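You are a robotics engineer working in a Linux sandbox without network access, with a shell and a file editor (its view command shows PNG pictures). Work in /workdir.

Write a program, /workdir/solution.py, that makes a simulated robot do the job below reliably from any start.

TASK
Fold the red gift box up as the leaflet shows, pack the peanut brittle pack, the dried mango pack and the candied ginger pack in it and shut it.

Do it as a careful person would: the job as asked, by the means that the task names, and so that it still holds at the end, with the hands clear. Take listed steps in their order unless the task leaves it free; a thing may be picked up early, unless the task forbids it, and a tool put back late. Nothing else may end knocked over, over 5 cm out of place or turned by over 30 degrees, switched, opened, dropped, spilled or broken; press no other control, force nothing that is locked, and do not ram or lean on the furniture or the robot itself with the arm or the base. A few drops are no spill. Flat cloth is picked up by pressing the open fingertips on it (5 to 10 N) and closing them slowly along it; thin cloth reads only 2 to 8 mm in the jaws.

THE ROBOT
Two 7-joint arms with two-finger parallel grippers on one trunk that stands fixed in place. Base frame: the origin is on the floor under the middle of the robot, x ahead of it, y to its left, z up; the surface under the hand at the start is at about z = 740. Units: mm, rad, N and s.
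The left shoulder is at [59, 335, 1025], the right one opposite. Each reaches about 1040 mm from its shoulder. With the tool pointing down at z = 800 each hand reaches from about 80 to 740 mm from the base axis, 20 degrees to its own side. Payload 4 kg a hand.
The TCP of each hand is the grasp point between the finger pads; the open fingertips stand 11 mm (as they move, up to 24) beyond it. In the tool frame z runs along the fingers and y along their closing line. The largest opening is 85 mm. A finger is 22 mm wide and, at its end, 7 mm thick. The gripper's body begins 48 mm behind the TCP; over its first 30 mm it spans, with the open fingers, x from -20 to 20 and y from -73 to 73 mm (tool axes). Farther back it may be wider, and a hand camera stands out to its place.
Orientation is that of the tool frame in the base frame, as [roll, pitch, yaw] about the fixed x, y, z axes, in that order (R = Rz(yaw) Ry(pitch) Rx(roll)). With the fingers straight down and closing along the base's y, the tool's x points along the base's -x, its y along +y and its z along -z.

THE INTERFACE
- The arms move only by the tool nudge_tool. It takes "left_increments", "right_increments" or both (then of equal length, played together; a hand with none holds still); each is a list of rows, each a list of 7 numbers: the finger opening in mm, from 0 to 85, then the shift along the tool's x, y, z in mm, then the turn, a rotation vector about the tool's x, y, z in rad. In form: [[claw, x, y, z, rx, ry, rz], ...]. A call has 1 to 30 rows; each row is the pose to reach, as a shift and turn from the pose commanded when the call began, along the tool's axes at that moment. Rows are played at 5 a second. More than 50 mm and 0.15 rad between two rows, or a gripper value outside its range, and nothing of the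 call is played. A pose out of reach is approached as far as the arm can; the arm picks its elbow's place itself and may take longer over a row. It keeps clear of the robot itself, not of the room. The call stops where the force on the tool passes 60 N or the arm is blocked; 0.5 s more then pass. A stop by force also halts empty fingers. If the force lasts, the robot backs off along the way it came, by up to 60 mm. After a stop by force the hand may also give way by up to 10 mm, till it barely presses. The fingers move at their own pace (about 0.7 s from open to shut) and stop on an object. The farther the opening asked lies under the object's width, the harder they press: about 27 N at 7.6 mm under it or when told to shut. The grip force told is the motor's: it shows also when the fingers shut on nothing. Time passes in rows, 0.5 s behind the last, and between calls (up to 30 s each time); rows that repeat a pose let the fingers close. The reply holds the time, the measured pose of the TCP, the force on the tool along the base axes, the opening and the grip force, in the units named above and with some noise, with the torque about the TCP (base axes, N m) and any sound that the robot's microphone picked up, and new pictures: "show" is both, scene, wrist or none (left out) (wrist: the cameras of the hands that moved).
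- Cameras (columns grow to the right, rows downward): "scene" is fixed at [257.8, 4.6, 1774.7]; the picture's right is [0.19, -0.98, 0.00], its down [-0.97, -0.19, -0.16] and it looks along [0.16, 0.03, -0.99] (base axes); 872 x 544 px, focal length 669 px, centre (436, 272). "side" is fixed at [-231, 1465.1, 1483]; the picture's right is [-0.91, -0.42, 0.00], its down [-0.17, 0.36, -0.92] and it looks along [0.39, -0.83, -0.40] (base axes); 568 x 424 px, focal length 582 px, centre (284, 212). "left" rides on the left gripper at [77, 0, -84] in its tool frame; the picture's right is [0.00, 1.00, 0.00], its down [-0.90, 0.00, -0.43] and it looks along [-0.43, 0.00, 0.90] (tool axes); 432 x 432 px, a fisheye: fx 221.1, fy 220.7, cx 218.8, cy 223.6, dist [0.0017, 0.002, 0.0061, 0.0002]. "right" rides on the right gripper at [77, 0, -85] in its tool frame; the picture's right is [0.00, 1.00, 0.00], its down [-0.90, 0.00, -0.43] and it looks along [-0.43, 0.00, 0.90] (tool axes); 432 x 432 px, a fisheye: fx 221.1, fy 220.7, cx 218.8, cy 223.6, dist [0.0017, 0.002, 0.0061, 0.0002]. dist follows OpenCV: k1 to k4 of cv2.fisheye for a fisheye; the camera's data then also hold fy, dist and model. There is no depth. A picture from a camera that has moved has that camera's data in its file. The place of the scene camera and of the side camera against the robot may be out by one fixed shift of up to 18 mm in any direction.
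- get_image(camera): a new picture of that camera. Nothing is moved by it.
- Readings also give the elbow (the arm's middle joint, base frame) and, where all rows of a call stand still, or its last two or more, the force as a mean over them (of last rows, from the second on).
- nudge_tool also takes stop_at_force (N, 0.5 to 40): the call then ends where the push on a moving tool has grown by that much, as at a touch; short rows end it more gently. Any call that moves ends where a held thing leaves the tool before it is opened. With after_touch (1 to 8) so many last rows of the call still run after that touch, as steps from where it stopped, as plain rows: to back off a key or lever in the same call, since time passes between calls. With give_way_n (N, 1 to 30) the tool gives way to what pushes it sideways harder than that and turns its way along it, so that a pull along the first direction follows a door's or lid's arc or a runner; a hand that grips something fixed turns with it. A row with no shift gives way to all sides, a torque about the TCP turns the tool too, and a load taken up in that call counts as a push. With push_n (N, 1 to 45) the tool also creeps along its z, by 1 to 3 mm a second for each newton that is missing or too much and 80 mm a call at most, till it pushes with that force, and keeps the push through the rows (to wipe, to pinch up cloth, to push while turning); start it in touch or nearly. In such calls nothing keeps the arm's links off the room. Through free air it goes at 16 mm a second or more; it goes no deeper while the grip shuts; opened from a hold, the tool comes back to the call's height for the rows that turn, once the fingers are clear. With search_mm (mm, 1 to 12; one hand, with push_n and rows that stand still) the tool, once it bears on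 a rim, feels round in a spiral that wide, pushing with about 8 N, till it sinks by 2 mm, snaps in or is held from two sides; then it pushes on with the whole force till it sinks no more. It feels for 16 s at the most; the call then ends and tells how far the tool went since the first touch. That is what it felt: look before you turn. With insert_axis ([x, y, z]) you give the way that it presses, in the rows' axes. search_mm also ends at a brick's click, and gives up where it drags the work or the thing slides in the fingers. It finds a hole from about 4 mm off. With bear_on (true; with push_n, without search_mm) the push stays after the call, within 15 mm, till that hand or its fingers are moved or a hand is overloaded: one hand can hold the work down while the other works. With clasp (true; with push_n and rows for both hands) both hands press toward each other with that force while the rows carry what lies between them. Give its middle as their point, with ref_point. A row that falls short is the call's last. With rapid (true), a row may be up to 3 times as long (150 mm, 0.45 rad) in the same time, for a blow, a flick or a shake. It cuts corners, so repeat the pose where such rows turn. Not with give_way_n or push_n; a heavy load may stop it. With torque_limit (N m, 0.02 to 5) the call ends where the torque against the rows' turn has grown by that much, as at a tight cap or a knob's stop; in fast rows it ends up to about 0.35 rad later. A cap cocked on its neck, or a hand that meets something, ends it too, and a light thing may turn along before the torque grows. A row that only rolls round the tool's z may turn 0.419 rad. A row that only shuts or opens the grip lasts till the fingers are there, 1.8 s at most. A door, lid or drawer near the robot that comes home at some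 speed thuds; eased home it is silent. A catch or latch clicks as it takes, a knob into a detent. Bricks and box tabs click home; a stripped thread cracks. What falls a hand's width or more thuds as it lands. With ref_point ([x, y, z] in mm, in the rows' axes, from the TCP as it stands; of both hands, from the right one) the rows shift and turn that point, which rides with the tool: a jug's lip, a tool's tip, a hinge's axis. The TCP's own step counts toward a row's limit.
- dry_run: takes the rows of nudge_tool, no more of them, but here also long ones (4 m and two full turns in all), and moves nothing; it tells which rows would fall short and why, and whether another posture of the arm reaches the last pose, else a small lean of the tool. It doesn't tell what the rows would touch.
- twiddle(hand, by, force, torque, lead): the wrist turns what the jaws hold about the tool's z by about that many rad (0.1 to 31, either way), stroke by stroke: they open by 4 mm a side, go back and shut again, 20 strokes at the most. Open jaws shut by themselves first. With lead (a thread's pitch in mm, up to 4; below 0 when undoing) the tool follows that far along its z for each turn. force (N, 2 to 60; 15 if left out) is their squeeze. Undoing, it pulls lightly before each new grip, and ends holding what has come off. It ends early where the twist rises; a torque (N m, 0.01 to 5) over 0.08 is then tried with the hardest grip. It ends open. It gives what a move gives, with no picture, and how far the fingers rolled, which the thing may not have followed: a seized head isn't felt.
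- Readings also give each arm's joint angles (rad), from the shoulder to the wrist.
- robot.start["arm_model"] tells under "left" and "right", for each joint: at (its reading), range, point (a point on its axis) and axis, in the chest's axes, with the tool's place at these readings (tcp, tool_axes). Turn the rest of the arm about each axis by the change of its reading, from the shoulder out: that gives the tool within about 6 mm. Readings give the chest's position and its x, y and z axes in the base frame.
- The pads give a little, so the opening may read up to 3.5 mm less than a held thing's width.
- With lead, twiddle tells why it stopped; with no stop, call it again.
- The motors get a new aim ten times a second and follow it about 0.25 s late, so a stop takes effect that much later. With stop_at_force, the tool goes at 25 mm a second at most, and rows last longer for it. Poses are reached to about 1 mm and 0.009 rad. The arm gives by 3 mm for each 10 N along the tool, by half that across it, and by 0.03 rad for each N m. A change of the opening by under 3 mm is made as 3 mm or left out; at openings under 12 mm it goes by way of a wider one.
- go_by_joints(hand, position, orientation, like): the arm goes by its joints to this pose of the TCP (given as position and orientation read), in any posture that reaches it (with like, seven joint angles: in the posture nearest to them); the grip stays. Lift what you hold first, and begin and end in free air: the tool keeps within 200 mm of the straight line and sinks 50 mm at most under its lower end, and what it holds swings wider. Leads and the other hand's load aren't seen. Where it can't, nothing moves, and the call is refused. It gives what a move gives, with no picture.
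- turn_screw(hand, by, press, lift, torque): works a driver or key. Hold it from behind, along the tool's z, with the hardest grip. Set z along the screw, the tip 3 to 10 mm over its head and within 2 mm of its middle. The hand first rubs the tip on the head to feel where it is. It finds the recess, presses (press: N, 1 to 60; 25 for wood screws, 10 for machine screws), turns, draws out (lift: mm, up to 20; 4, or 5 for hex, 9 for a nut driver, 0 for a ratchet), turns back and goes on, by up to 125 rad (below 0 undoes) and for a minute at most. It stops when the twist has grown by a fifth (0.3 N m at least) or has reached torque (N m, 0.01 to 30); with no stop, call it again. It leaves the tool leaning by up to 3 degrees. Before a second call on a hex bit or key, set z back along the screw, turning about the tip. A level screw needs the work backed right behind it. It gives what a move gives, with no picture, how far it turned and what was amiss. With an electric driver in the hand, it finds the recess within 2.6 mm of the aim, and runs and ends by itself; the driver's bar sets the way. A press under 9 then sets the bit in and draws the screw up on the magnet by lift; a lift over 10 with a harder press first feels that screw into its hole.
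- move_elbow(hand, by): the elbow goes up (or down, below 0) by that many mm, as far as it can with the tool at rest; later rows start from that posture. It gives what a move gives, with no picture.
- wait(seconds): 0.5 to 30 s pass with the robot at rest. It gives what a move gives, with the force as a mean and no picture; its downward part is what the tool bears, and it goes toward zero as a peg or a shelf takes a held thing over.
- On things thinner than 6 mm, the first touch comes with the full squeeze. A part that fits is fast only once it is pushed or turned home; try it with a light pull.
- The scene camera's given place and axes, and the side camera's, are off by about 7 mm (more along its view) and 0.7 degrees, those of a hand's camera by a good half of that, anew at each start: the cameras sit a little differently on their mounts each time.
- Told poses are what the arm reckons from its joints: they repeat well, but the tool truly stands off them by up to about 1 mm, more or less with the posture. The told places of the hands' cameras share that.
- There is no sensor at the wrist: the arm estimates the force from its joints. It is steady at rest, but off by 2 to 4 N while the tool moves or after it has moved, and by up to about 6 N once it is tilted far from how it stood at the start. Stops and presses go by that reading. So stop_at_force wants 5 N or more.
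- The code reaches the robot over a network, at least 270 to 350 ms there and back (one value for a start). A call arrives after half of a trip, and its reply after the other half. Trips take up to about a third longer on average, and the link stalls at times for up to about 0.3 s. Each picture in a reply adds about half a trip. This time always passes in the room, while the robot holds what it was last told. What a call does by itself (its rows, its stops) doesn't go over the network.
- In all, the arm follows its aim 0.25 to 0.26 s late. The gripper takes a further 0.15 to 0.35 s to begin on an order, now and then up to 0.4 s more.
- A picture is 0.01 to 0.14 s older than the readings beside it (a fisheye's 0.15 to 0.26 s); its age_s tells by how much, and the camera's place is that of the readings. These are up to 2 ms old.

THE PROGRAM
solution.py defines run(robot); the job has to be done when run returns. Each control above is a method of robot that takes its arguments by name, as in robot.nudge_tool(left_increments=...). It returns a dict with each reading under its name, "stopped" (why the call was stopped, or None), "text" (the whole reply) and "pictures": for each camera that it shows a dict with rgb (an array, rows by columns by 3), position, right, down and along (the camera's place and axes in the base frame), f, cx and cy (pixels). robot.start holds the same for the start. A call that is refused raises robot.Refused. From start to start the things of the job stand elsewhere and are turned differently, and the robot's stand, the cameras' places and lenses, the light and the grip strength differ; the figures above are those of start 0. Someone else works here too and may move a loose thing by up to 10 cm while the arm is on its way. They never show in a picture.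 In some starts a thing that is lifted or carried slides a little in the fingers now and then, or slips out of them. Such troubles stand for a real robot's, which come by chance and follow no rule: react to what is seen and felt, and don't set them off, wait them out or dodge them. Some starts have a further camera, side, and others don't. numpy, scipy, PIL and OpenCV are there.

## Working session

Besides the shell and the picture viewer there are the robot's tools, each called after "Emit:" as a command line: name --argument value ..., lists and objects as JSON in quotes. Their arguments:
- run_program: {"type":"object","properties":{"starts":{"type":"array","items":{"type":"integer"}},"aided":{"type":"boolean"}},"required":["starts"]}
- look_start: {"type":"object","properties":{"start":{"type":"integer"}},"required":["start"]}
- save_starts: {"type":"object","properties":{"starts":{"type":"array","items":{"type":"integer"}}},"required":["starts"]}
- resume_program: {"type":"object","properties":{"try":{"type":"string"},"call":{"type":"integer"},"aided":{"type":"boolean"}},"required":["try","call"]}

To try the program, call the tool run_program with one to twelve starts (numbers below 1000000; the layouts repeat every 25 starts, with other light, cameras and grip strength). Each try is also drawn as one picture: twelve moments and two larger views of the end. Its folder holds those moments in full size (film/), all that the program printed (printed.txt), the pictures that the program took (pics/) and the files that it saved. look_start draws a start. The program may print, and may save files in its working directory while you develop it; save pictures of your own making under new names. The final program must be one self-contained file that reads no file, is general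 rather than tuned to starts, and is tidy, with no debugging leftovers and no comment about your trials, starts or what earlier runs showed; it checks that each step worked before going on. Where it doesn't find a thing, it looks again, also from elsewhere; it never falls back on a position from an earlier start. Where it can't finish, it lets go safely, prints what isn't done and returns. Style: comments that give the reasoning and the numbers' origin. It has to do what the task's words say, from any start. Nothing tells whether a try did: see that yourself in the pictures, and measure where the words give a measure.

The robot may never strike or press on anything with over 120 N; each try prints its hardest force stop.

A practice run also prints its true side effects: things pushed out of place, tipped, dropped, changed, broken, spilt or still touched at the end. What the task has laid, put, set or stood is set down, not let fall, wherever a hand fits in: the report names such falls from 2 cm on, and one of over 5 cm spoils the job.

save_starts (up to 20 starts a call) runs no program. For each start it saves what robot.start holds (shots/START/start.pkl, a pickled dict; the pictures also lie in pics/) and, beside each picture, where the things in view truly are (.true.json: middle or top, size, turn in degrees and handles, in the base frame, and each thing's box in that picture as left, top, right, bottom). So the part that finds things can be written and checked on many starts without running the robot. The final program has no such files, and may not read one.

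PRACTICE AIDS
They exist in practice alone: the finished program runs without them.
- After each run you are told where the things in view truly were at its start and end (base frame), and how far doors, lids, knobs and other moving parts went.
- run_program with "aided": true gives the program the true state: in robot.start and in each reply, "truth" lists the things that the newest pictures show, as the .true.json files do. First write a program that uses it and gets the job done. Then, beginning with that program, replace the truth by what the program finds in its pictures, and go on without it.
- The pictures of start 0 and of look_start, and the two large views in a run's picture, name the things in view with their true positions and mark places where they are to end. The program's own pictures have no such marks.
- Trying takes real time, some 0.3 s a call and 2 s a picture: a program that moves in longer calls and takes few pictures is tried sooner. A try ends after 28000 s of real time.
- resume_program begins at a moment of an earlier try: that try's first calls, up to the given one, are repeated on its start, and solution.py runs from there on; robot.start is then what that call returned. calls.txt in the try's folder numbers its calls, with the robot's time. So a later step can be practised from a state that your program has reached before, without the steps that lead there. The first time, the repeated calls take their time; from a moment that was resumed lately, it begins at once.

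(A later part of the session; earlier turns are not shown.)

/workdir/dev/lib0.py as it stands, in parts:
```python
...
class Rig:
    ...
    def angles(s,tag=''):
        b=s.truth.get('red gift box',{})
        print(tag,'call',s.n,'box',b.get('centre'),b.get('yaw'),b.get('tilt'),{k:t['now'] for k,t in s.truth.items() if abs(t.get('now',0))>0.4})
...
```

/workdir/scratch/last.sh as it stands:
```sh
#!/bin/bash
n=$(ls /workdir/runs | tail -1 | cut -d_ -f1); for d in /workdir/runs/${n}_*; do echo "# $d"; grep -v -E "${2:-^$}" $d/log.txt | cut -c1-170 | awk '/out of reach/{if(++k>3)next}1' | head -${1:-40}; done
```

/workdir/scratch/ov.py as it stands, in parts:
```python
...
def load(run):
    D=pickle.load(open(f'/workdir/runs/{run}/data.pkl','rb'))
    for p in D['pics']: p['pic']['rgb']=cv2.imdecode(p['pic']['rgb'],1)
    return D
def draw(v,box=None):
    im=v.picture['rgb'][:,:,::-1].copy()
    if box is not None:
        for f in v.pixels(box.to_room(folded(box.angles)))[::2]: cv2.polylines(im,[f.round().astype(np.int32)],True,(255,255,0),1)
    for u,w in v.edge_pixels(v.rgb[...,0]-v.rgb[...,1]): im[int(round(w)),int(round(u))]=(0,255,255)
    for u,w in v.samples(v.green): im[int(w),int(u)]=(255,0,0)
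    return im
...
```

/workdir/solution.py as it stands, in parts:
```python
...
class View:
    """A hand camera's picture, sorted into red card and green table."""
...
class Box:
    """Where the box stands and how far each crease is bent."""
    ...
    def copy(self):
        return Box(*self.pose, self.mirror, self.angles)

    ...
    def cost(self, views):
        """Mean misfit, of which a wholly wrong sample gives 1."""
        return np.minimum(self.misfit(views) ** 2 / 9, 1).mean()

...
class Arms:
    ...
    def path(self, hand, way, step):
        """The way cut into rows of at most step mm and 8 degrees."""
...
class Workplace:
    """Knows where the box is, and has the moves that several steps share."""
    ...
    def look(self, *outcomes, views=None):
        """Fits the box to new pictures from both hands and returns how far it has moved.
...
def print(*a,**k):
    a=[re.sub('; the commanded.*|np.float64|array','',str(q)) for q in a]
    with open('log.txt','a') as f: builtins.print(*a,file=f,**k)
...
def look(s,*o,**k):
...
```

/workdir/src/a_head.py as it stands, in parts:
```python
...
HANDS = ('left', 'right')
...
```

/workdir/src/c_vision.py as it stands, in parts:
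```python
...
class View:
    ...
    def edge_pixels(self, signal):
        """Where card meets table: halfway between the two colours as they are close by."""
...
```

```bash
cd /workdir; scratch/last.sh 60 '^ c[0-9]+ t[0-9]+ cost0.0[0-4] mv[0-9] |^  \. (pinched|pulled|tight|pressed|eased)|heard'
```

```text
# /workdir/runs/037_start13
box [431.   93.3   8.4] -1 board [ 556.3 -403.5  767.5] e [0.3 1.3 0.2] slack -45
 slide [431.   93.3   8.4] [ 40. -20. -17.] slack -45
 c24 t49 cost0.01 mv24 e0.5,1.3,0.4 
 c270 t532 cost0.06 mv29 e7.5,-4.4,-3.9 
 c279 t550 cost0.04 mv28 e0.9,0.8,0.5 
  STOP c326 carry 2 (right hand): the force on the tool changed by as much as 
setting a pack down: stopped in row 2 (right hand): the force on the tool changed by as much as was asked
placed [-54.9  10.2  52.9]
  . lifted c345 e [ 1.8 -2.  -0.4] tilt 0 ('F', [1, 0, -5], [0, 0, -1]) fl=-5 iw=89 wt=91 bw=83 Nbe=89 Fbe=89
  . lid 66 c376 e [4.2 2. ] tilt 0 ('F', [0, 2, 0], [0, 1, 0]) ('F', [1, 0, 6], [0, 1, 2]) L=104 fl=74 Nwg=160 Fwg=162 bw=56 Nbe=122
  . tucked c379 e [4.2 2. ] tilt 0 ('F', [-1, 0, 1], [-1, -1, 0]) ('F', [1, 0, 6], [0, 0, 1]) 
  . lowered c382 e [4.2 2. ] tilt 0 ('F', [1, -2, 0], [-1, 0, 0]) ('F', [-3, -2, 17], [0, 0, 7]) L=110 Nwg=170 Fwg=171
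  . entered c385 e [4.3 3. ] tilt 0 ('F', [0, 3, 2], [0, 2, 0]) ('F', [-2, -2, 17], [0, 0, 6]) bw=58
  STOP c386 shut_lid 11 (left hand): the force on the tool passed its limit at 60
shutting the lid: stopped in row 11 (left hand): the force on the tool passed its limit at 60 N (the readings are from after the stop)
 c390 t774 cost0.02 mv13 e-0.1,2.3 wt=83/88 iw=97/91 bw=18 L=63/63 fl=60/74 Ns=90/92 Nwg=96/102
  . lid 66 c397 e [-3.8 -1. ] tilt 0 ('F', [0, 0, -1], [0, -1, -1]) ('F', [1, 2, 1], [1, 0, -2]) wt=88 L=78 iw=92 bw=86 Fwg=103 Nbe=89
  . tucked c400 e [-3.9 -2. ] tilt 0 ('F', [0, 2, -1], [0, 0, 0]) ('F', [0, 1, 1], [1, -1, -2]) 
  . lowered c403 e [-4. -3.] tilt 0 ('F', [-1, 8, 16], [1, 2, 7]) ('F', [-6, -8, 26], [1, -5, 10]) 
  . entered c406 e [-3.9 -2. ] tilt 0 ('F', [-2, 5, 1], [-1, 1, -1]) ('F', [-2, -4, 19], [1, -1, 8]) fl=72 bw=88
  STOP c407 shut_lid 11 (left hand): the force on the tool passed its limit at 63
shutting the lid: stopped in row 11 (left hand): the force on the tool passed its limit at 63 N (the readings are from after the stop)
 c411 t810 cost0.02 mv10 e0.2,1.0,-0.7 bw=92/84 L=61/70 fl=93/68 Nbe=88/89
  . lid 66 c418 e [8.6 9.9] tilt 16 ('F', [-2, 36, 2], [6, 19, -3]) ('F', [-1, -43, 14], [10, -32, 5]) bw=92 Nbe=122 Fbe=120 L=68 Nwg=102
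  STOP c419 shut_lid 13 (left hand): the arm was blocked (hand on something outsi
shutting the lid: stopped in row 13 (left hand): the arm was blocked (hand on something outside)
 c423 t835 cost0.02 mv105 e-2.2,2.4 bw=58/50 L=53/60 fl=82/71
  . lid 66 c430 e [1.5 6.3] tilt 22 ('F', [0, 35, 1], [3, 18, -4]) ('F', [-2, -41, 16], [6, -32, 11]) wt=86 iw=93 L=61
  STOP c431 shut_lid 13 (left hand): the arm was blocked
shutting the lid: stopped in row 13 (left hand): the arm was blocked
 c435 t860 cost0.02 mv85 e-1.2,0.6,0.1 bw=41/46 L=66/61 fl=26/73
  . lid 66 c442 e [4.3 8.2] tilt 20 ('F', [-2, 37, 3], [3, 17, 0]) ('F', [-2, -44, 17], [8, -31, 9]) fl=74
  STOP c443 shut_lid 13 (left hand): the arm was blocked (hand on something outsi
shutting the lid: stopped in row 13 (left hand): the arm was blocked (hand on something outside)
 c447 t885 cost0.02 mv113 e-0.2,2.1 bw=49/46 L=58/60 fl=78/73
FAILED Failed('shutting the lid')
end c447 t885 elbow (433.8, 'shut_lid') end 590.0
# /workdir/runs/037_start16
box [501.4 254.5  -7.1] -1 board [ 477.3 -203.1  768.5] e [ 1.  -0.2  0.2] slack -62
 slide [501.4 254.5  -7.1] [  24.  -130.    10.4] slack -62
 c24 t52 cost0.01 mv23 e0.9,0.0,-0.1 
  STOP c149 roll_inner_wall 30 (right hand): the held thing left the tool
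placed [-55.9   9.1  51.7]
 c322 t652 cost0.05 mv28 e8.7,21.5,-1.6 
  . lifted c326 e [ 5.2  5.3 -1.4] tilt 0 ('F', [5, 1, 3], [3, 0, 4]) fl=-10 bw=56 Fbe=87 Nbe=87
  . lid 66 c357 e [4.2 1.9] tilt 0 ('F', [2, 1, 2], [-2, 2, -1]) ('F', [0, 1, 2], [1, -1, 1]) wt=89 L=67 iw=90 fl=74 bw=90 Nbe=90 Nwg=93 Fbe=90
  . tucked c360 e [4.2 1.9] tilt 0 ('F', [2, 3, 1], [-1, 3, -1]) ('F', [-1, 0, 5], [1, -1, 3]) fl=102 L=65
  . lowered c363 e [4.2 1.9] tilt 0 ('F', [1, 5, -1], [-1, 4, -3]) ('F', [-2, -3, 13], [2, -2, 6]) L=78
  . entered c366 e [4.2 1.9] tilt 0 ('F', [2, 1, 2], [-1, 3, -1]) ('F', [0, 0, 5], [2, -1, 2]) fl=95 L=84
  . home c369 e [5.2 3.9] tilt 0 ('F', [3, 4, 2], [-1, 3, 0]) ('F', [-4, -14, 37], [5, -7, 18]) Fwg=96 Nbe=99
 c378 t768 cost0.00 mv32 e4.7,-0.7 Fbe=88/89
DONE
end c378 t768 elbow (498.9, 'survey') end 743.0
# /workdir/runs/037_start18
box [388.4 187.    0.5] 1 board [ 336.9 -303.8  769.1] e [ 0.9 -0.   0.2] slack -21
 slide [388.4 187.    0.5] [-12.  -40.   -9.5] slack -21
 c24 t51 cost0.01 mv18 e0.6,0.0,0.1 
 slide [377.  150.4  -7.5] [  0.  -50.    1.4] slack -3
 c33 t64 cost0.01 mv10 e0.8,-0.2,0.1 
  STOP c160 roll_inner_wall 30 (left hand): the held thing left the tool
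placed [-55.8   9.5  52. ]
  . lifted c353 e [ 0.1 -1.5 -0.5] tilt 0 ('F', [1, -2, -11], [0, 2, -3]) fl=-5 wt=90 bw=84 Nbe=89 Fbe=89
  . lid 66 c385 e [2.6 2.9] tilt 0 ('F', [-1, 0, 1], [1, 2, 0]) ('F', [1, -1, 3], [0, 3, 0]) L=106 iw=91 fl=79 Nwg=162 Fwg=162 bw=56 Nbe=122
  . tucked c388 e [2.6 2.9] tilt 0 ('F', [-1, -2, 0], [1, 0, -1]) ('F', [1, -1, 2], [0, 3, 0]) 
  . lowered c391 e [2.5 3.9] tilt 0 ('F', [-3, -3, 2], [0, 0, 0]) ('F', [-1, -7, 18], [0, 2, 7]) L=110 Nwg=170 Fwg=170
  . entered c394 e [2.5 3.9] tilt 0 ('F', [-3, 4, 0], [1, 3, -1]) ('F', [-1, -5, 17], [1, 3, 7]) bw=58
  STOP c395 shut_lid 8 (right hand): the force on the tool passed its limit at 63
shutting the lid: stopped in row 8 (right hand): the force on the tool passed its limit at 63 N (the readings are from after the stop)
 c399 t779 cost0.02 mv67 e-1.4,-0.7 wt=83/87 iw=97/92 bw=22 L=60/63 fl=99/79 Fwg=101/102 Nwg=98/102
  . lid 66 c406 e [ 2.7 -1.3] tilt 0 ('F', [-1, 0, 0], [-1, -1, 0]) ('F', [1, 0, -1], [0, 0, -2]) wt=87 L=78 fl=75 iw=92 bw=86 Nbe=89 Nwg=102
  . tucked c409 e [ 2.9 -2.3] tilt 0 ('F', [-1, 0, 0], [-1, 0, -1]) ('F', [1, 0, -1], [0, 0, -2]) 
  . lowered c412 e [ 2.9 -2.3] tilt 0 ('F', [-2, 6, 16], [1, 4, 7]) ('F', [0, -14, 25], [0, -4, 10]) 
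  . entered c415 e [ 2.9 -2.3] tilt 0 ('F', [-2, 4, -1], [-1, 2, -1]) ('F', [1, -6, 19], [0, 0, 9]) L=76 bw=90 Nwg=104
  STOP c416 shut_lid 10 (right hand): the force on the tool passed its limit at 6
shutting the lid: stopped in row 10 (right hand): the force on the tool passed its limit at 66 N (the readings are from after the stop)
 c420 t817 cost0.02 mv16 e0.7,-4.8,0.4 bw=79/84 L=74/70 fl=73/73 Nbe=88/89
  STOP c425 shut_lid 21 (right hand): the arm was blocked
shutting the lid: stopped in row 21 (right hand): the arm was blocked
 c429 t840 cost0.02 mv38 e0.9,-8.8,0.0 bw=72/83 L=74/64
 c432 t846 cost0.05 mv3 e1.2,-6.8 Fbe=88/89
  . lid 66 c436 e [0.6 0.2] tilt 0 ('F', [-2, -1, 0], [0, 1, -1]) ('F', [2, 0, 0], [0, 0, 1]) bw=85 Nwg=102
  . tucked c439 e [0.6 0.2] tilt 0 ('F', [-1, 2, 1], [0, 2, 0]) ('F', [1, -1, 1], [0, -1, 1]) fl=87
  . lowered c442 e [ 1.7 -0.7] tilt 0 ('F', [-1, -2, 1], [0, 1, -1]) ('F', [0, -5, 13], [0, -1, 9]) fl=94 L=79 bw=88
  . entered c445 e [ 1.7 -0.7] tilt 0 ('F', [-3, -1, 2], [-1, 0, -1]) ('F', [1, -5, 13], [0, -1, 9]) Nwg=104
  . home c448 e [3.8 9.5] tilt 0 ('F', [-2, 12, 2], [1, 9, 0]) ('F', [0, -29, 40], [3, -8, 26]) L=76 fl=100 bw=92 Nwg=107 Fwg=103 Nbe=117
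 c454 t888 cost0.02 mv14 e0.1,0.2,-0.9 bw=88/86 L=79/82 fl=67/92 Nwg=98/110
 c460 t898 cost0.05 mv10 e1.0,-3.6,1.1 
  STOP c462 shut_lid 21 (right hand): the arm was blocked
shutting the lid: stopped in row 21 (right hand): the arm was blocked
 c466 t913 cost0.02 mv31 e0.7,-4.1,0.1 bw=80/84 L=72/68 fl=77/79 Nwg=98/104
FAILED Failed('shutting the lid')
end c466 t913 elbow (687.0, 'shut_lid') end 641.0
# /workdir/runs/037_start2
box [336.9 224.1   3.8] -1 board [ 364.  -155.5  769.8] e [ 0.3  0.1 -0. ] slack -104
 slide [336.9 224.1   3.8] [ 48.   30.  -19.1] slack -104
 c24 t53 cost0.02 mv26 e0.5,0.2,0.0 
  STOP c151 roll_inner_wall 30 (right hand): the held thing left the tool
placed [-56.9  10.2  52.9]
  . lifted c330 e [ 0.   0.  -0.6] tilt 1 ('F', [2, 0, -5], [0, 1, -2]) fl=-5 bw=82 Nbe=89 Fbe=89
  . lid 66 c362 e [-0.4  1.6] tilt 0 ('F', [-1, 5, -3], [1, 2, -2]) ('F', [0, -1, 5], [1, 0, 1]) wt=90 L=104 fl=76 Fwg=161 Nwg=161 bw=56 Fbe=122
  . tucked c365 e [-0.4  1.6] tilt 0 ('F', [-2, 1, -3], [0, 0, -2]) ('F', [0, -1, 4], [1, 0, 0]) 
  . lowered c368 e [-0.4  1.6] tilt 0 ('F', [-1, -1, -2], [0, 0, -2]) ('F', [-2, -4, 22], [1, -1, 6]) L=110 Fwg=170 Nwg=170
  . entered c371 e [-0.4  1.6] tilt 0 ('F', [-2, 5, -4], [0, 2, -3]) ('F', [-1, -3, 22], [1, 0, 7]) bw=58
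  STOP c372 shut_lid 10 (left hand): the force on the tool passed its limit at 69
shutting the lid: stopped in row 10 (left hand): the force on the tool passed its limit at 69 N (the readings are from after the stop)
 c376 t768 cost0.04 mv27 e0.8,-1.0 bw=17 L=63/63 fl=91/76 Fwg=96/102 Ns=90/92 Nbe=88/87 Nwg=98/102
 c379 t774 cost0.06 mv6 e-4.6,-1.1,-0.1 
  . lid 66 c383 e [-4.6 -1.6] tilt 0 ('F', [-1, 2, -3], [-1, -1, 0]) ('F', [0, 0, -1], [0, 1, -1]) wt=88 L=78 iw=91 bw=86 Fwg=102 Fbe=89
  . tucked c386 e [-4.8 -2.6] tilt 0 ('F', [0, 3, -3], [0, 0, 0]) ('F', [0, 0, 0], [0, 0, -1]) 
  . lowered c389 e [-3.9 -2.8] tilt 0 ('F', [0, 9, 17], [0, 1, 9]) ('F', [-6, -7, 32], [0, -4, 10]) fl=73 L=80
  . entered c392 e [-3.9 -2.8] tilt 0 ('F', [1, 6, -3], [-1, 1, -1]) ('F', [-5, -5, 28], [0, -2, 9]) fl=71 bw=88
  STOP c393 shut_lid 9 (left hand): the force on the tool passed its limit at 69 
shutting the lid: stopped in row 9 (left hand): the force on the tool passed its limit at 69 N (the readings are from after the stop)
 c397 t806 cost0.04 mv13 e0.6,-2.6 bw=80/84 L=73/69 fl=69/71
  . lid 66 c404 e [ 5.  11.2] tilt 18 ('F', [-1, 39, 4], [1, 21, -3]) ('F', [-2, -48, 17], [7, -30, 6]) fl=74 bw=92 Nbe=122 Fbe=122 L=68
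  STOP c405 shut_lid 13 (left hand): the arm was blocked (hand on something outsi
shutting the lid: stopped in row 13 (left hand): the arm was blocked (hand on something outside)
 c409 t831 cost0.04 mv102 e-4.0,1.1 bw=58/49 L=51/60
 c412 t838 cost0.06 mv15 e-5.1,8.1,2.0 
shutting the lid: the box was moved
 c416 t845 cost0.04 mv17 e-3.9,-1.3 fl=82/74
 c419 t852 cost0.06 mv9 e-8.0,8.6,-0.5 
  . lid 66 c423 e [-4.9  8.9] tilt 21 ('F', [-2, 35, 6], [1, 18, -2]) ('F', [0, -46, 19], [3, -30, 10]) wt=87 iw=92 L=60
  STOP c424 shut_lid 13 (right hand): the arm was blocked
shutting the lid: stopped in row 13 (right hand): the arm was blocked
 c428 t873 cost0.03 mv30 e-0.6,0.8 wt=83/87 iw=97/92 L=62/60 fl=72/76
FAILED Failed('shutting the lid')
end c428 t873 elbow (538.9, 'shut_lid') end 785.0
# /workdir/runs/037_start21
box [612.4 246.5  -1.9] 1 board [ 576.  -259.1  769.3] e [ 0.1 -0.5 -0. ] slack -72
 slide [612.4 246.5  -1.9] [-56.  -40.   -4.3] slack -72
 c24 t52 cost0.01 mv13 e-0.1,-0.6,0.1 
  STOP c168 click_tabs 4 (left hand): the held thing left the tool
  TEXT c187 hold right hand out of reach, (row 13: joint 4 at its end ; short by 13.0 mm and 0.105 rad)
 c271 t514 cost0.02 mv144 e3.4,-25.3,-2.2 Fbe=82/101
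  TEXT c272 carry right hand out of reach, (row 3: joint 4 at its end ; short by 7.0 mm and 0.017 rad)
  STOP c273 carry 2 (right hand): the force on the tool changed by as much as 
setting a pack down: stopped in row 2 (right hand): the force on the tool changed by as much as was asked
 c279 t532 cost0.00 mv127 e0.9,-0.3,-0.4 Fbe=82/82
  TEXT c281 pick right hand out of reach, (row 11: joint 4 at its end ; short by 44.0 mm and 0.105 rad)
packing: the pack is not in the fingers
packing: the pack is not in the fingers
packing: the pack is not in the fingers
packing: the pack is not in the fingers
packing: the pack is not in the fingers
packing: the pack is not in the fingers
packing: the pack is not in the fingers
packing: the pack is not in the fingers
packing: the pack is not in the fingers
FAILED Failed('packing')
end c382 t775 elbow (595.0, 'raise_front_wall') end 740.0
# /workdir/runs/037_start4
box [353.8 330.7   1. ] -1 board [ 332.2 -162.7  771.7] e [-0.   0.4  0.1] slack -88
 slide [353.8 330.7   1. ] [ 36.  -90.  -15.9] slack -88
 c24 t49 cost0.03 mv19 e0.1,1.0,-0.2 
folding the near side: the edge slid off the pad
folding the near side: the edge slid off the pad
  STOP c195 roll_inner_wall 30 (right hand): the held thing left the tool
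  STOP c196 roll_inner_wall 6 (right hand): the held thing left the tool
  STOP c263 lift_edge 3 (left hand): the force on the tool passed its limit at 60 
folding the near wing: stopped in row 3 (left hand): the force on the tool passed its limit at 60 N (the readings are from after the stop)
  STOP c275 hold 2 (right hand): the arm was blocked (hand on something outsi
folding the near wing: stopped in row 2 (right hand): the arm was blocked (hand on something outside)
 c279 t491 cost0.05 mv2 e-0.5,0.5,0.2 
  STOP c287 hold 2 (right hand): the arm was blocked (hand on something outsi
folding the near wing: stopped in row 2 (right hand): the arm was blocked (hand on something outside)
  STOP c298 hold 2 (right hand): the arm was blocked (hand on something outsi
folding the near wing: stopped in row 2 (right hand): the arm was blocked (hand on something outside)
  STOP c309 hold 2 (right hand): the arm was blocked (hand on something outsi
folding the near wing: stopped in row 2 (right hand): the arm was blocked (hand on something outside)
FAILED Failed('folding the near wing')
end c313 t545 elbow (489.0, 'slide') end 743.0
# /workdir/runs/037_start5
box [461.1 303.2  -1. ] 1 board [ 508.4 -181.3  768.7] e [-0.4  1.   0.1] slack -22
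 slide [461.1 303.2  -1. ] [-32.  -10.    0.8] slack -22
 c24 t51 cost0.01 mv15 e-0.4,0.7,-0.2 
  STOP c166 click_tabs 4 (left hand): the held thing left the tool
  STOP c207 roll_inner_wall 26 (left hand): the held thing left the tool
  STOP c208 roll_inner_wall 3 (left hand): the held thing left the tool
 c229 t423 cost0.00 mv12 e-0.6,1.8,0.0 fw=88/89 wt=88/89 iw=103/90
FAILED Failed('folding the far wing')
end c320 t620 elbow (625.0, 'raise_front_wall') end 788.0
# /workdir/runs/037_start9
box [391.3 238.3 -17.1] 1 board [ 443.4 -218.1  767.9] e [0.9 1.3 0. ] slack -6
 slide [391.3 238.3 -17.1] [-8.  20.  10.9] slack -6
 c24 t50 cost0.01 mv34 e0.7,0.3,0.1 
  STOP c151 roll_inner_wall 30 (left hand): the held thing left the tool
 c185 t345 cost0.00 mv15 e0.7,2.0,-0.1 fw=88/89 wt=82/89 iw=97/90 Ffe=90/90 Nfe=90/90
 c272 t508 cost0.07 mv98 e-0.7,36.3,23.9 Fbe=82/85
  STOP c274 carry 2 (right hand): the force on the tool changed by as much as 
setting a pack down: stopped in row 2 (right hand): the force on the tool changed by as much as was asked
 c281 t526 cost0.01 mv162 e2.2,-0.9,-0.3 Fbe=82/102
  STOP c321 pick 1 (right hand): the force on the tool changed by as much as 
packing: stopped in row 1 (right hand): the force on the tool changed by as much as was asked
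placed [-55.6   7.7  51.1]
  TEXT c395 raise_back_wall right hand out of reach, (row 16: joint 4 at its end ; short by 12.0 mm and 0.0 rad)
  . lifted c397 e [ 1.5 -0.9 -1. ] tilt 0 ('F', [4, -2, -5], [0, 0, 0]) wt=88 bw=78 Nbe=89 Fbe=89
 slide [330.5 404.7  22.1] [  56.  -150.   -28.3] slack -121
  STOP c407 slide 3 (left hand): the force on the tool passed its limit at 60 
folding the flap: stopped in row 3 (left hand): the force on the tool passed its limit at 60 N (the readings are from after the stop)
 slide [330.2 404.1  22.1] [  56.  -150.   -28.4] slack -120
  STOP c415 slide 3 (left hand): the force on the tool passed its limit at 60 
folding the flap: stopped in row 3 (left hand): the force on the tool passed its limit at 60 N (the readings are from after the stop)
 slide [330.6 405.   22. ] [  56.  -150.   -28.3] slack -121
  STOP c423 slide 3 (left hand): the force on the tool passed its limit at 60 
folding the flap: stopped in row 3 (left hand): the force on the tool passed its limit at 60 N (the readings are from after the stop)
 slide [330.9 405.1  22.1] [  56.  -150.   -28.4] slack -121
  STOP c431 slide 3 (left hand): the force on the tool passed its limit at 60 
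folding the flap: stopped in row 3 (left hand): the force on the tool passed its limit at 60 N (the readings are from after the stop)
 slide [331.  405.1  21.8] [  56. -150.  -28.] slack -122
  STOP c439 slide 3 (left hand): the force on the tool passed its limit at 60 
folding the flap: stopped in row 3 (left hand): the force on the tool passed its limit at 60 N (the readings are from after the stop)
FAILED Failed('folding the flap')
end c443 t818 elbow (589.0, 'roll_inner_wall') end 740.0
```

```bash
cd /workdir
ls runs/036_start0 runs/037_start2; cat scratch/ov.py; for s in 2 16; do tail -22 runs/037_start$s/log.txt | head -0; grep -E "wg=|fl=" runs/037_start$s/log.txt | head -8 | cut -c1-150; done; grep -h -E "slid|placed" runs/037_start{9,21,13,2,18,16}/dbg.txt | cut -c1-150
```

```text
runs/036_start0:
calls.txt
ck_close_box.pkl
ck_fold_ears.pkl
ck_fold_flap_and_wings.pkl
ck_fold_front_wall.pkl
ck_fold_sides.pkl
ck_pack.pkl
ck_survey.pkl
cks.txt
data.pkl
dbg.txt
film
film.png
log.txt
pics
printed.txt
solution.py

runs/037_start2:
calls.txt
ck_close_box.pkl
ck_fold_ears.pkl
ck_fold_flap.pkl
ck_fold_front_wall.pkl
ck_fold_sides.pkl
ck_fold_wings.pkl
ck_pack.pkl
ck_survey.pkl
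cks.txt
data.pkl
dbg.txt
film
film.png
log.txt
pics
printed.txt
solution.py
"""overlay: ov.py run_dir call [call...] ; draws masks edges for pictures with those call numbers"""
import sys,pickle,glob
exec(''.join(open(f).read() for f in sorted(glob.glob('/workdir/src/[a-d]*.py'))))
def load(run):
    D=pickle.load(open(f'/workdir/runs/{run}/data.pkl','rb'))
    for p in D['pics']: p['pic']['rgb']=cv2.imdecode(p['pic']['rgb'],1)
    return D
def draw(v,box=None):
    im=v.picture['rgb'][:,:,::-1].copy()
    if box is not None:
        for f in v.pixels(box.to_room(folded(box.angles)))[::2]: cv2.polylines(im,[f.round().astype(np.int32)],True,(255,255,0),1)
    for u,w in v.edge_pixels(v.rgb[...,0]-v.rgb[...,1]): im[int(round(w)),int(round(u))]=(0,255,255)
    for u,w in v.samples(v.green): im[int(w),int(u)]=(255,0,0)
    return im
if __name__=='__main__':
    ims=[]
    for a in sys.argv[1:]:
        if '_' in a: D=load(a); continue
        p=[p for p in D['pics'] if p['n']==int(a)][0]; im=draw(View(p['pic'],D['mounts'][p['cam']])); cv2.putText(im,a+p['cam'][0],(5,20),0,0.6,(0,255,255),2); ims.append(im)
    k=3 if len(ims)>4 or len(ims)==3 else 2
    while len(ims)%k: ims.append(ims[0]*0)
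    cv2.imwrite('/workdir/scratch/m.png',np.vstack([np.hstack(ims[i:i+k]) for i in range(0,len(ims),k)]))
 c195 t391 cost0.02 mv4 e-1.5,-0.3,0.1 Fwg=96/94
 c217 t437 cost0.02 mv5 e-1.6,-1.0,0.4 Nwg=98/95
 c240 t484 cost0.02 mv5 e-1.7,-1.4,0.1 fl=76/74
  . lifted c330 e [ 0.   0.  -0.6] tilt 1 ('F', [2, 0, -5], [0, 1, -2]) fl=-5 bw=82 Nbe=89 Fbe=89
 c336 t689 cost0.01 mv3 e-0.2,-1.2 bw=19/24 fl=27/30
 c354 t728 cost0.02 mv6 e-1.0,-1.5,0.4 fl=76/76
  . lid 66 c362 e [-0.4  1.6] tilt 0 ('F', [-1, 5, -3], [1, 2, -2]) ('F', [0, -1, 5], [1, 0, 1]) wt=90 L=104 fl=76 Fwg=161 Nwg=161 bw=56 Fbe=122
  . lowered c368 e [-0.4  1.6] tilt 0 ('F', [-1, -1, -2], [0, 0, -2]) ('F', [-2, -4, 22], [1, -1, 6]) L=110 Fwg=170 Nwg=170
 c192 t387 cost0.01 mv4 e-0.3,0.9,0.3 Fwg=96/96
 c215 t433 cost0.00 mv6 e1.4,0.7,0.1 Nwg=96/93
 c236 t477 cost0.00 mv4 e-0.2,-0.3,0.4 fl=74/73
  . lifted c326 e [ 5.2  5.3 -1.4] tilt 0 ('F', [5, 1, 3], [3, 0, 4]) fl=-10 bw=56 Fbe=87 Nbe=87
 c332 t676 cost0.00 mv9 e1.5,-0.3,-0.1 bw=6/7 L=18/16 fl=22/24
 c349 t714 cost0.01 mv2 e2.6,0.3,-0.1 bw=8/5 L=0/5 fl=70/74
  . lid 66 c357 e [4.2 1.9] tilt 0 ('F', [2, 1, 2], [-2, 2, -1]) ('F', [0, 1, 2], [1, -1, 1]) wt=89 L=67 iw=90 fl=74 bw=90 Nbe=90 Nwg=93 Fbe=90
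  . tucked c360 e [4.2 1.9] tilt 0 ('F', [2, 3, 1], [-1, 3, -1]) ('F', [-1, 0, 5], [1, -1, 3]) fl=102 L=65
placed [] [(array([ 148., -459.,   28.]), np.float64(0.82)), (array([ 128., -383.,   26.]), np.float64(0.81)), (array([ 166., -534.,   40.]), np.float
slid 0.68 [ 1.1  0.7 -0.6] [0.1 2.8]
placed [] [(array([  35., -113.,   21.]), np.float64(0.9)), (array([-125., -620.,   29.]), np.float64(0.81)), (array([-101., -546.,   28.]), np.float6
slid 0.52 [ 1.6 -3.9  2.2] [ 4.5 -1.3]
placed [46.1] [(array([  34., -116.,   25.]), np.float64(0.95)), (array([ -99., -546.,   28.]), np.float64(0.81))]
placed [46.2] [(array([  34., -116.,   25.]), np.float64(0.95)), (array([-118., -570.,   28.]), np.float64(0.79))]
slid 0.60 [ 0.1 -0.4  0.6] [-0.4  0.5]
placed [-12.5  47.2] [(array([  33., -117.,   25.]), np.float64(0.95))]
slid 0.77 [ 1.  -2.8  1.7] [-9.8  0.3]
placed [-55.6   7.7  51.1] []
placed [] [(array([  65., -469.,   28.]), np.float64(0.85)), (array([  51., -392.,   26.]), np.float64(0.83)), (array([  79., -544.,   39.]), np.float
slid 0.62 [ 0.7  0.3 -1.1] [0.2 1.5]
placed [] [(array([  16., -102.,   23.]), np.float64(0.96))]
placed [] [(array([  15., -104.,   25.]), np.float64(0.95))]
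placed [] [(array([  15., -104.,   25.]), np.float64(0.95))]
placed [] [(array([  16., -104.,   25.]), np.float64(0.95))]
placed [] [(array([  16., -104.,   24.]), np.float64(0.94))]
placed [] [(array([  16., -104.,   25.]), np.float64(0.95))]
placed [] [(array([  16., -104.,   25.]), np.float64(0.95))]
placed [] [(array([  16., -104.,   25.]), np.float64(0.94))]
placed [] [(array([  16., -104.,   25.]), np.float64(0.95))]
placed [] [(array([120., 468.,  28.]), np.float64(0.84)), (array([ 90., 396.,  27.]), np.float64(0.8)), (array([150., 540.,  33.]), np.float64(0.73))]
slid 0.69 [0. 0. 0.] [-5.  0.]
placed [38.4] [(array([121., 468.,  28.]), np.float64(0.84)), (array([151., 540.,  32.]), np.float64(0.74))]
slid 0.73 [0. 0. 0.] [ 0. -0.]
placed [-13.4  45. ] [(array([151., 539.,  33.]), np.float64(0.71))]
slid 0.61 [0.4 0.6 0.6] [10.5 -0. ]
placed [-54.9  10.2  52.9] []
placed [] [(array([ 53., 405.,  26.]), np.float64(0.84)), (array([-23., 389.,  28.]), np.float64(0.81)), (array([131., 420.,  25.]), np.float64(0.75))
slid 0.69 [ 0.7  1.3 -1.6] [2.8 1.1]
placed [46.9] [(array([ 53., 405.,  26.]), np.float64(0.85)), (array([130., 421.,  25.]), np.float64(0.77))]
slid 0.74 [ 0.2  0.6 -0.5] [-0.4  0.6]
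placed [-15.4  46.7] [(array([130., 420.,  24.]), np.float64(0.77))]
slid 0.84 [ 0.7 -0.1  0.8] [-10.6   0.4]
placed [-56.9  10.2  52.9] [(array([-51.,  -3.,  40.]), np.float64(0.85))]
placed [] [(array([  -3., -416.,   26.]), np.float64(0.83)), (array([ -79., -401.,   29.]), np.float64(0.83)), (array([  75., -433.,   24.]), np.float
slid 0.68 [ 0.2  0.3 -0.4] [ 2.9 -0.7]
placed [46.1] [(array([  -4., -417.,   26.]), np.float64(0.85)), (array([  74., -431.,   26.]), np.float64(0.76))]
slid 0.62 [ 0.3  0.5 -0.6] [-0.6  0.3]
placed [-14.5  46. ] [(array([  74., -433.,   24.]), np.float64(0.79))]
slid 0.79 [0. 0. 0.] [-12.   0.]
placed [-55.8   9.5  52. ] []
placed [] [(array([-56., 328.,  28.]), np.float64(0.9)), (array([ 18., 356.,  28.]), np.float64(0.86)), (array([-128.,  300.,   31.]), np.float64(0.85
slid 0.65 [ 0.6  4.  -4.8] [-0.8  3.1]
placed [45.8] [(array([-58., 328.,  29.]), np.float64(0.9)), (array([ 16., 356.,  28.]), np.float64(0.85))]
slid 0.78 [ 0.2  2.9 -2.8] [-4.1  1.8]
placed [-14.3  46.2] [(array([ 17., 356.,  28.]), np.float64(0.86))]
slid 0.82 [ 0.4 -0.2 -0.2] [-8.9 -1.7]
placed [-55.9   9.1  51.7] []
```

View /workdir/runs/037_start16/film.png

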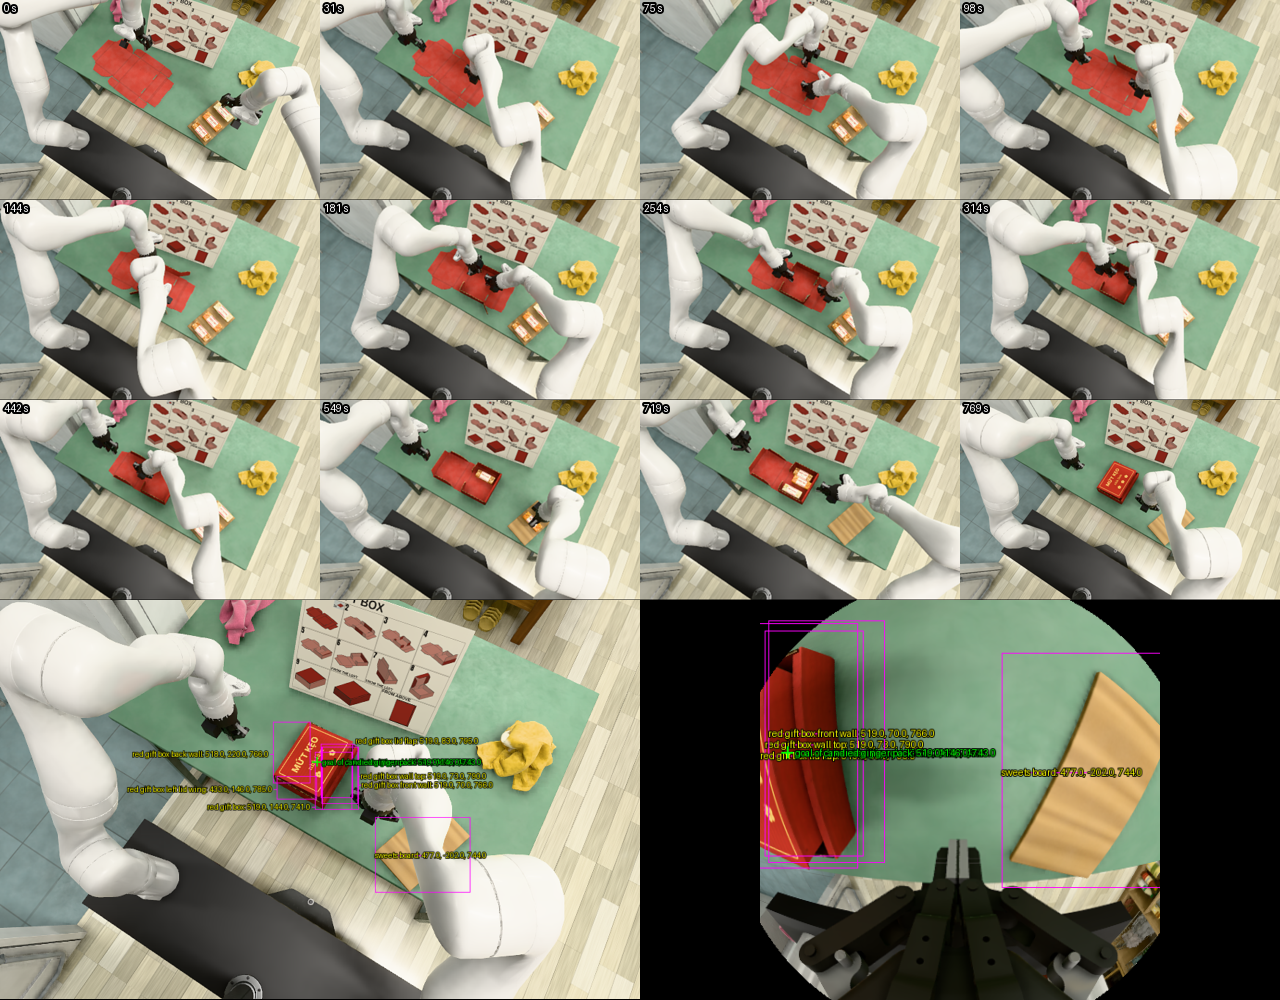

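```bash
cd /workdir; tail -6 runs/037_start16/log.txt | cut -c1-170; sed -n '/def shut_lid/,/self.peek(.lid 66/p' runs/036_start0/solution.py; grep -h -E "lid 66|home|lifted|refold" runs/036_start{0,20,22}/log.txt | cut -c1-170; grep -E "wg=" runs/037_start5/log.txt | cut -c1-120; grep -E " (Fs|Ns|Fbe|Ffe)=" runs/037_start5/log.txt | cut -c1-130|head -5
cat > scratch/relook.py <<'E'
"""relook.py run call : redo a look offline and draw it"""
import sys; sys.path.insert(0,'/workdir/scratch')
from ov import *
exec(''.join(open(f).read() for f in sorted(glob.glob('/workdir/src/[ef]*.py'))))
np.set_printoptions(precision=1,suppress=True)
def relook(run,n,D=None,outcomes=None):
    D=D or load(run); L=[l for l in D['looks'] if l['n']<=n][-1]
    P=[p for p in D['pics'] if p['n']<=n][-2:]; V=[View(p['pic'],D['mounts'][p['cam']]) for p in P]
    w=Workplace.__new__(Workplace); w.box=Box(*L['pose'],L['mirror'],L['angles']); before=w.box.copy()
    w.look(*(L['outcomes'] if outcomes is None else outcomes),views=V)
    return before,w.box,V,P
if __name__=='__main__':
    ims=[]
    for a in sys.argv[1:]:
        if '_' in a: run=a; D=load(a); continue
        b0,b,V,P=relook(run,int(a),D)
        print(a,b0.pose,b.pose,'cost %.3f'%b.cost(V),{k:round(v) for k,v in b.angles.items() if abs(v-b0.angles[k])>0.3})
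        ims+=[draw(v,b) for v in V]
    k=2 if len(ims)<6 else 3
    cv2.imwrite('/workdir/scratch/m.png',np.vstack([np.hstack(ims[i:i+k]) for i in range(0,len(ims),k)]))
E
python3 scratch/relook.py 037_start16 374 378
```

```text
  . entered c366 e [4.2 1.9] tilt 0 ('F', [2, 1, 2], [-1, 3, -1]) ('F', [0, 0, 5], [2, -1, 2]) fl=95 L=84
  . home c369 e [5.2 3.9] tilt 0 ('F', [3, 4, 2], [-1, 3, 0]) ('F', [-4, -14, 37], [5, -7, 18]) Fwg=96 Nbe=99
 c375 t763 cost0.02 mv5 e0.3,-0.9,0.2 bw=85/86 L=84/83 fl=91/92 Nbe=88/89
 c378 t768 cost0.00 mv32 e4.7,-0.7 Fbe=88/89
DONE
end c378 t768 elbow (498.9, 'survey') end 743.0
    def shut_lid(self, attempt):
        """The back finger pushes the lid over. The front finger first keeps the box from sliding, then guides
        the flap in behind the inner wall."""
        arms = self.arms

        def pusher(y, z, lean=55):                    # side on, so that its knuckles stay off the table
            return self.at((0, y, z), 90, (0, -lean))

        def push(wall, lid, radius, lean=55):         # the fingers are 22 wide, and the arm gives by about 5
            return pusher(*on_lid(wall, lid, radius, SKIN + 11 * abs(sin(wall + lid + lean)) - 5 * (lid > 20)), lean)

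        def tucker(y, z):                             # (y, z) of the fingertip's corner
            return self.at((0, y - 2.5, z), 0, (0, 45), 0, (0, -1), TIP)

        arms.go({self.back: [pusher(-300, 170, 25), pusher(-310, 100, 45)],
                 self.front: [self.at((0, 120, 170), 0, (0, 30)), tucker(105, 80)]})
        self.check_unmoved()
        arms.move(self.front, [tucker(88, 42), tucker(76.5, 42)], step=20)
        if self.box.angles['lid'] < 30:
            way = [pusher(-300, 13), pusher(-250, 13), push(20, 0, 110), push(30, 4, 108), push(42, 8, 105),
                   push(60, 12, 95), push(76, 16, 80), push(87, 22, 65), push(89, 35, 58), push(89, 48, 55, 50)]
        else:
            # It has been shut and has sprung open. The lid's crease is soft now, so the back wall itself is pushed.
            way = [pusher(-200, 30), pusher(-140, 16)] + [pusher(*on_lid(wall, 0, -12, SKIN + 11 * abs(sin(wall + 55)) - 3))
                                                          for wall in (40, 55, 70, 80, 90)]
            way += [pusher(-81, 50), push(90, 45, 8), push(90, 55, 20, 50), push(90, 60, 40, 45)]
        arms.move(self.back, way + [push(90, 60, 55, 45), push(90, 66, 55, 40)], step=16)
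        self.peek('lid 66')  # DEV
  . lifted c367 e [ 0.1 -1.  -0. ] tilt 1 ('F', [3, -3, -9], [-1, 0, -1]) fl=-4 wt=89 bw=83 Nbe=89 Fbe=89
  . refolded c371 e [ 0.6 -1.3  0.2] tilt 0 ('F', [0, -4, 0], [0, 0, 0]) fl=124 Nwg=94 Fwg=94
  . lid 66 c385 e [-0.3  1. ] tilt 0 ('F', [1, 2, -1], [-1, 1, -1]) ('F', [-1, -1, 3], [0, -1, 1]) L=70 fl=65 bw=90
  . home c397 e [0.2 0.8 0.3] tilt 0 ('F', [0, 1, -1], [-1, 1, 0]) ('F', [-2, -4, 12], [0, 0, 8]) L=92 fl=88
  . lifted c354 e [-0.3 -0.1 -0.3] tilt 1 ('F', [2, 0, -8], [0, -1, 0]) fl=-4 iw=91 wt=88 bw=82 Fbe=89 Nbe=89
  . refolded c358 e [-0.2  0.1 -0.1] tilt 0 ('F', [-1, -1, 2], [0, 1, 3]) fl=129 Fwg=94 Nwg=94 Fbe=82
  . lid 66 c372 e [-1.5  0. ] tilt 0 ('F', [1, 2, 0], [0, 0, 0]) ('F', [1, 1, 2], [0, 0, 0]) fl=70 L=72 bw=90 Fbe=90
  . home c384 e [-0.5 -1.   0.5] tilt 0 ('F', [0, -1, 1], [0, 0, -1]) ('F', [-1, -1, 13], [1, 2, 8]) L=92 fl=88
  . lifted c380 e [ 0.7 -1.  -0.7] tilt 0 ('F', [2, -1, -5], [0, -2, -2]) fl=-4 wt=89 bw=83 Nbe=89 Fbe=89
  . refolded c384 e [ 0.8 -1.4 -0.5] tilt 0 ('F', [0, 2, 1], [0, 0, 0]) fl=124 Nwg=90 Fwg=94
  . lid 66 c398 e [0.1 0.6] tilt 0 ('F', [0, 1, -1], [0, 1, -1]) ('F', [0, -2, 6], [-1, -1, -1]) fl=64 L=72 bw=90
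  . home c410 e [ 0.7  0.5 -0.2] tilt 0 ('F', [0, 2, -1], [0, 1, -1]) ('F', [-4, -3, 14], [-3, 1, 8]) bw=90
 c251 t468 cost0.01 mv3 e-1.6,0.8,0.2 Fwg=79
 c268 t506 cost0.01 mv3 e-1.9,0.8,0.2 Fwg=85
 c47 t99 cost0.02 mv7 e-0.1,0.6,-0.1 Fs=86 Ffe=-40/-41 Fbe=-42
 c69 t146 cost0.02 mv2 e-0.2,0.8,-0.1 Ns=86/83 Nfe=-40/-41 Nbe=-42/-41
 c90 t188 cost0.02 mv2 e-0.3,1.0,0.1 Fbe=82/83 Nbe=82/83
 c112 t232 cost0.02 mv4 e-0.4,1.0,-0.1 Ffe=82/83 Ns=90/87 Nfe=81/83
  . pinched c131 e [0.7 0.5 0.3] tilt 0 ('F', [2, -2, 1], [0, -1, 0]) iw=31 wt=5 Nbe=83 Fbe=83 fw=3 Ns=87 Fs=87 Nfe=83 Ffe=83
374 [515.9 142.2   1.1] [517.8 140.9   0.6] cost 0.096 {}
378 [518.2 143.3   0.4] [514.3 143.7  -5.5] cost 0.000 {'back wall': 89, 'lid': 90}
```

View /workdir/scratch/m.png

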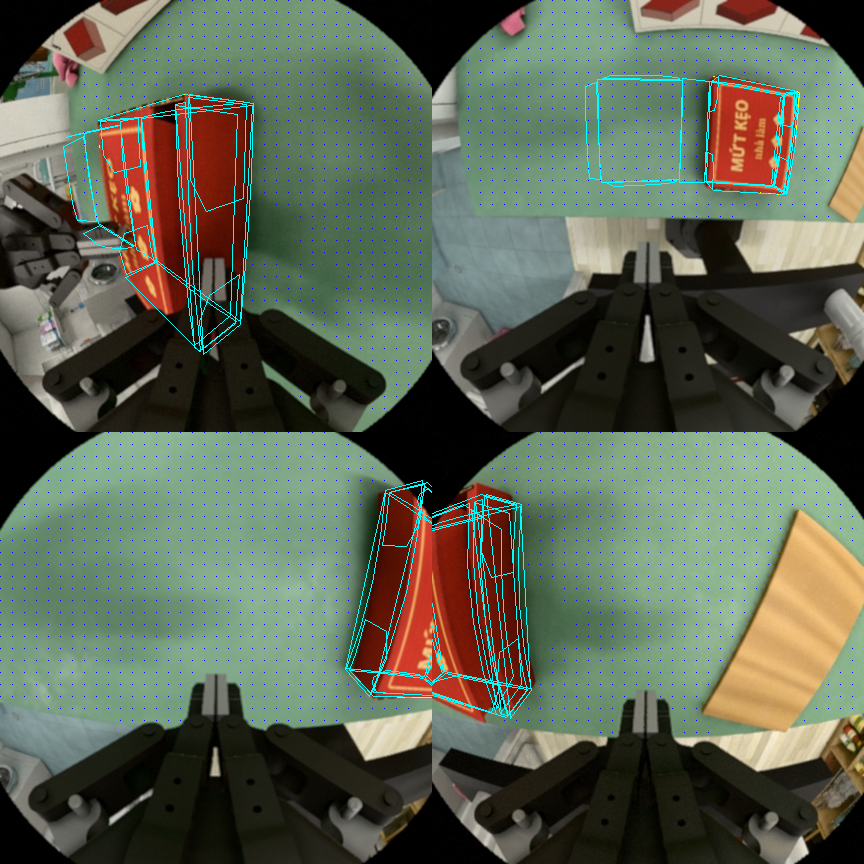

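```bash
cd /workdir; cat > scratch/masks.py <<'E'
import sys; sys.path.insert(0,'/workdir/scratch')
from ov import *
ims=[]
for a in sys.argv[1:]:
    if '_' in a: D=load(a); continue
    p=[p for p in D['pics'] if p['n']==int(a)][0]; v=View(p['pic'],D['mounts'][p['cam']]); im=v.picture['rgb'][:,:,::-1].copy()
    im[v.red]=im[v.red]//2+np.array([120,0,120],np.uint8); im[v.green]=im[v.green]//2+np.array([0,120,0],np.uint8)
    for u,w in v.edge_pixels(v.rgb[...,0]-v.rgb[...,1]): im[int(round(w)),int(round(u))]=(0,255,255)
    cv2.putText(im,a+p['cam'][0]+' %d'%len(v.edge),(5,20),0,0.6,(0,255,255),2); ims.append(im)
k=3 if len(ims)>4 or len(ims)==3 else 2
while len(ims)%k: ims.append(ims[0]*0)
cv2.imwrite('/workdir/scratch/m.png',np.vstack([np.hstack(ims[i:i+k]) for i in range(0,len(ims),k)]))
E
python3 scratch/masks.py 037_start16 321 322 374 037_start21 270 271 037_start9 272; cat > /tmp/st.py <<'E'
import sys; sys.path.insert(0,'/workdir/scratch')
from ov import *
for run in sorted(glob.glob('/workdir/runs/03[67]_*')):
    D=load(run.split('/')[-1]); out=[]
    for cam in HANDS:
        E=[len(View(p['pic'],D['mounts'][cam]).edge) for p in D['pics'] if p['cam']==cam and any(0<=l['n']-p['n']<=1 for l in D['looks'])]
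        out.append(np.percentile(E,[0,10,50]).astype(int))
    print(run[-11:],out)
E
python3 /tmp/st.py
```

```text
/036_start0 [array([  3,  36, 236]), array([ 10, 103, 211])]
036_start13 [array([ 20,  46, 204]), array([ 85, 112, 235])]
/036_start2 [array([  6,  44, 159]), array([ 96, 129, 243])]
036_start20 [array([  0,  19, 233]), array([  0,  84, 220])]
036_start21 [array([  0,  25, 133]), array([ 51,  63, 208])]
036_start22 [array([  0,  79, 231]), array([ 10, 109, 228])]
037_start13 [array([  1,  38, 223]), array([  0,  63, 193])]
037_start16 [array([ 20,  30, 164]), array([  0,  12, 112])]
037_start18 [array([  0,  25, 153]), array([ 34,  93, 230])]
/037_start2 [array([  0,  25, 128]), array([  5,  71, 179])]
037_start21 [array([  6,  59, 130]), array([134, 172, 215])]
/037_start4 [array([ 94, 144, 219]), array([ 72, 111, 218])]
/037_start5 [array([105, 134, 215]), array([ 83, 105, 297])]
/037_start9 [array([  0,  25, 128]), array([  8,  73, 226])]
```

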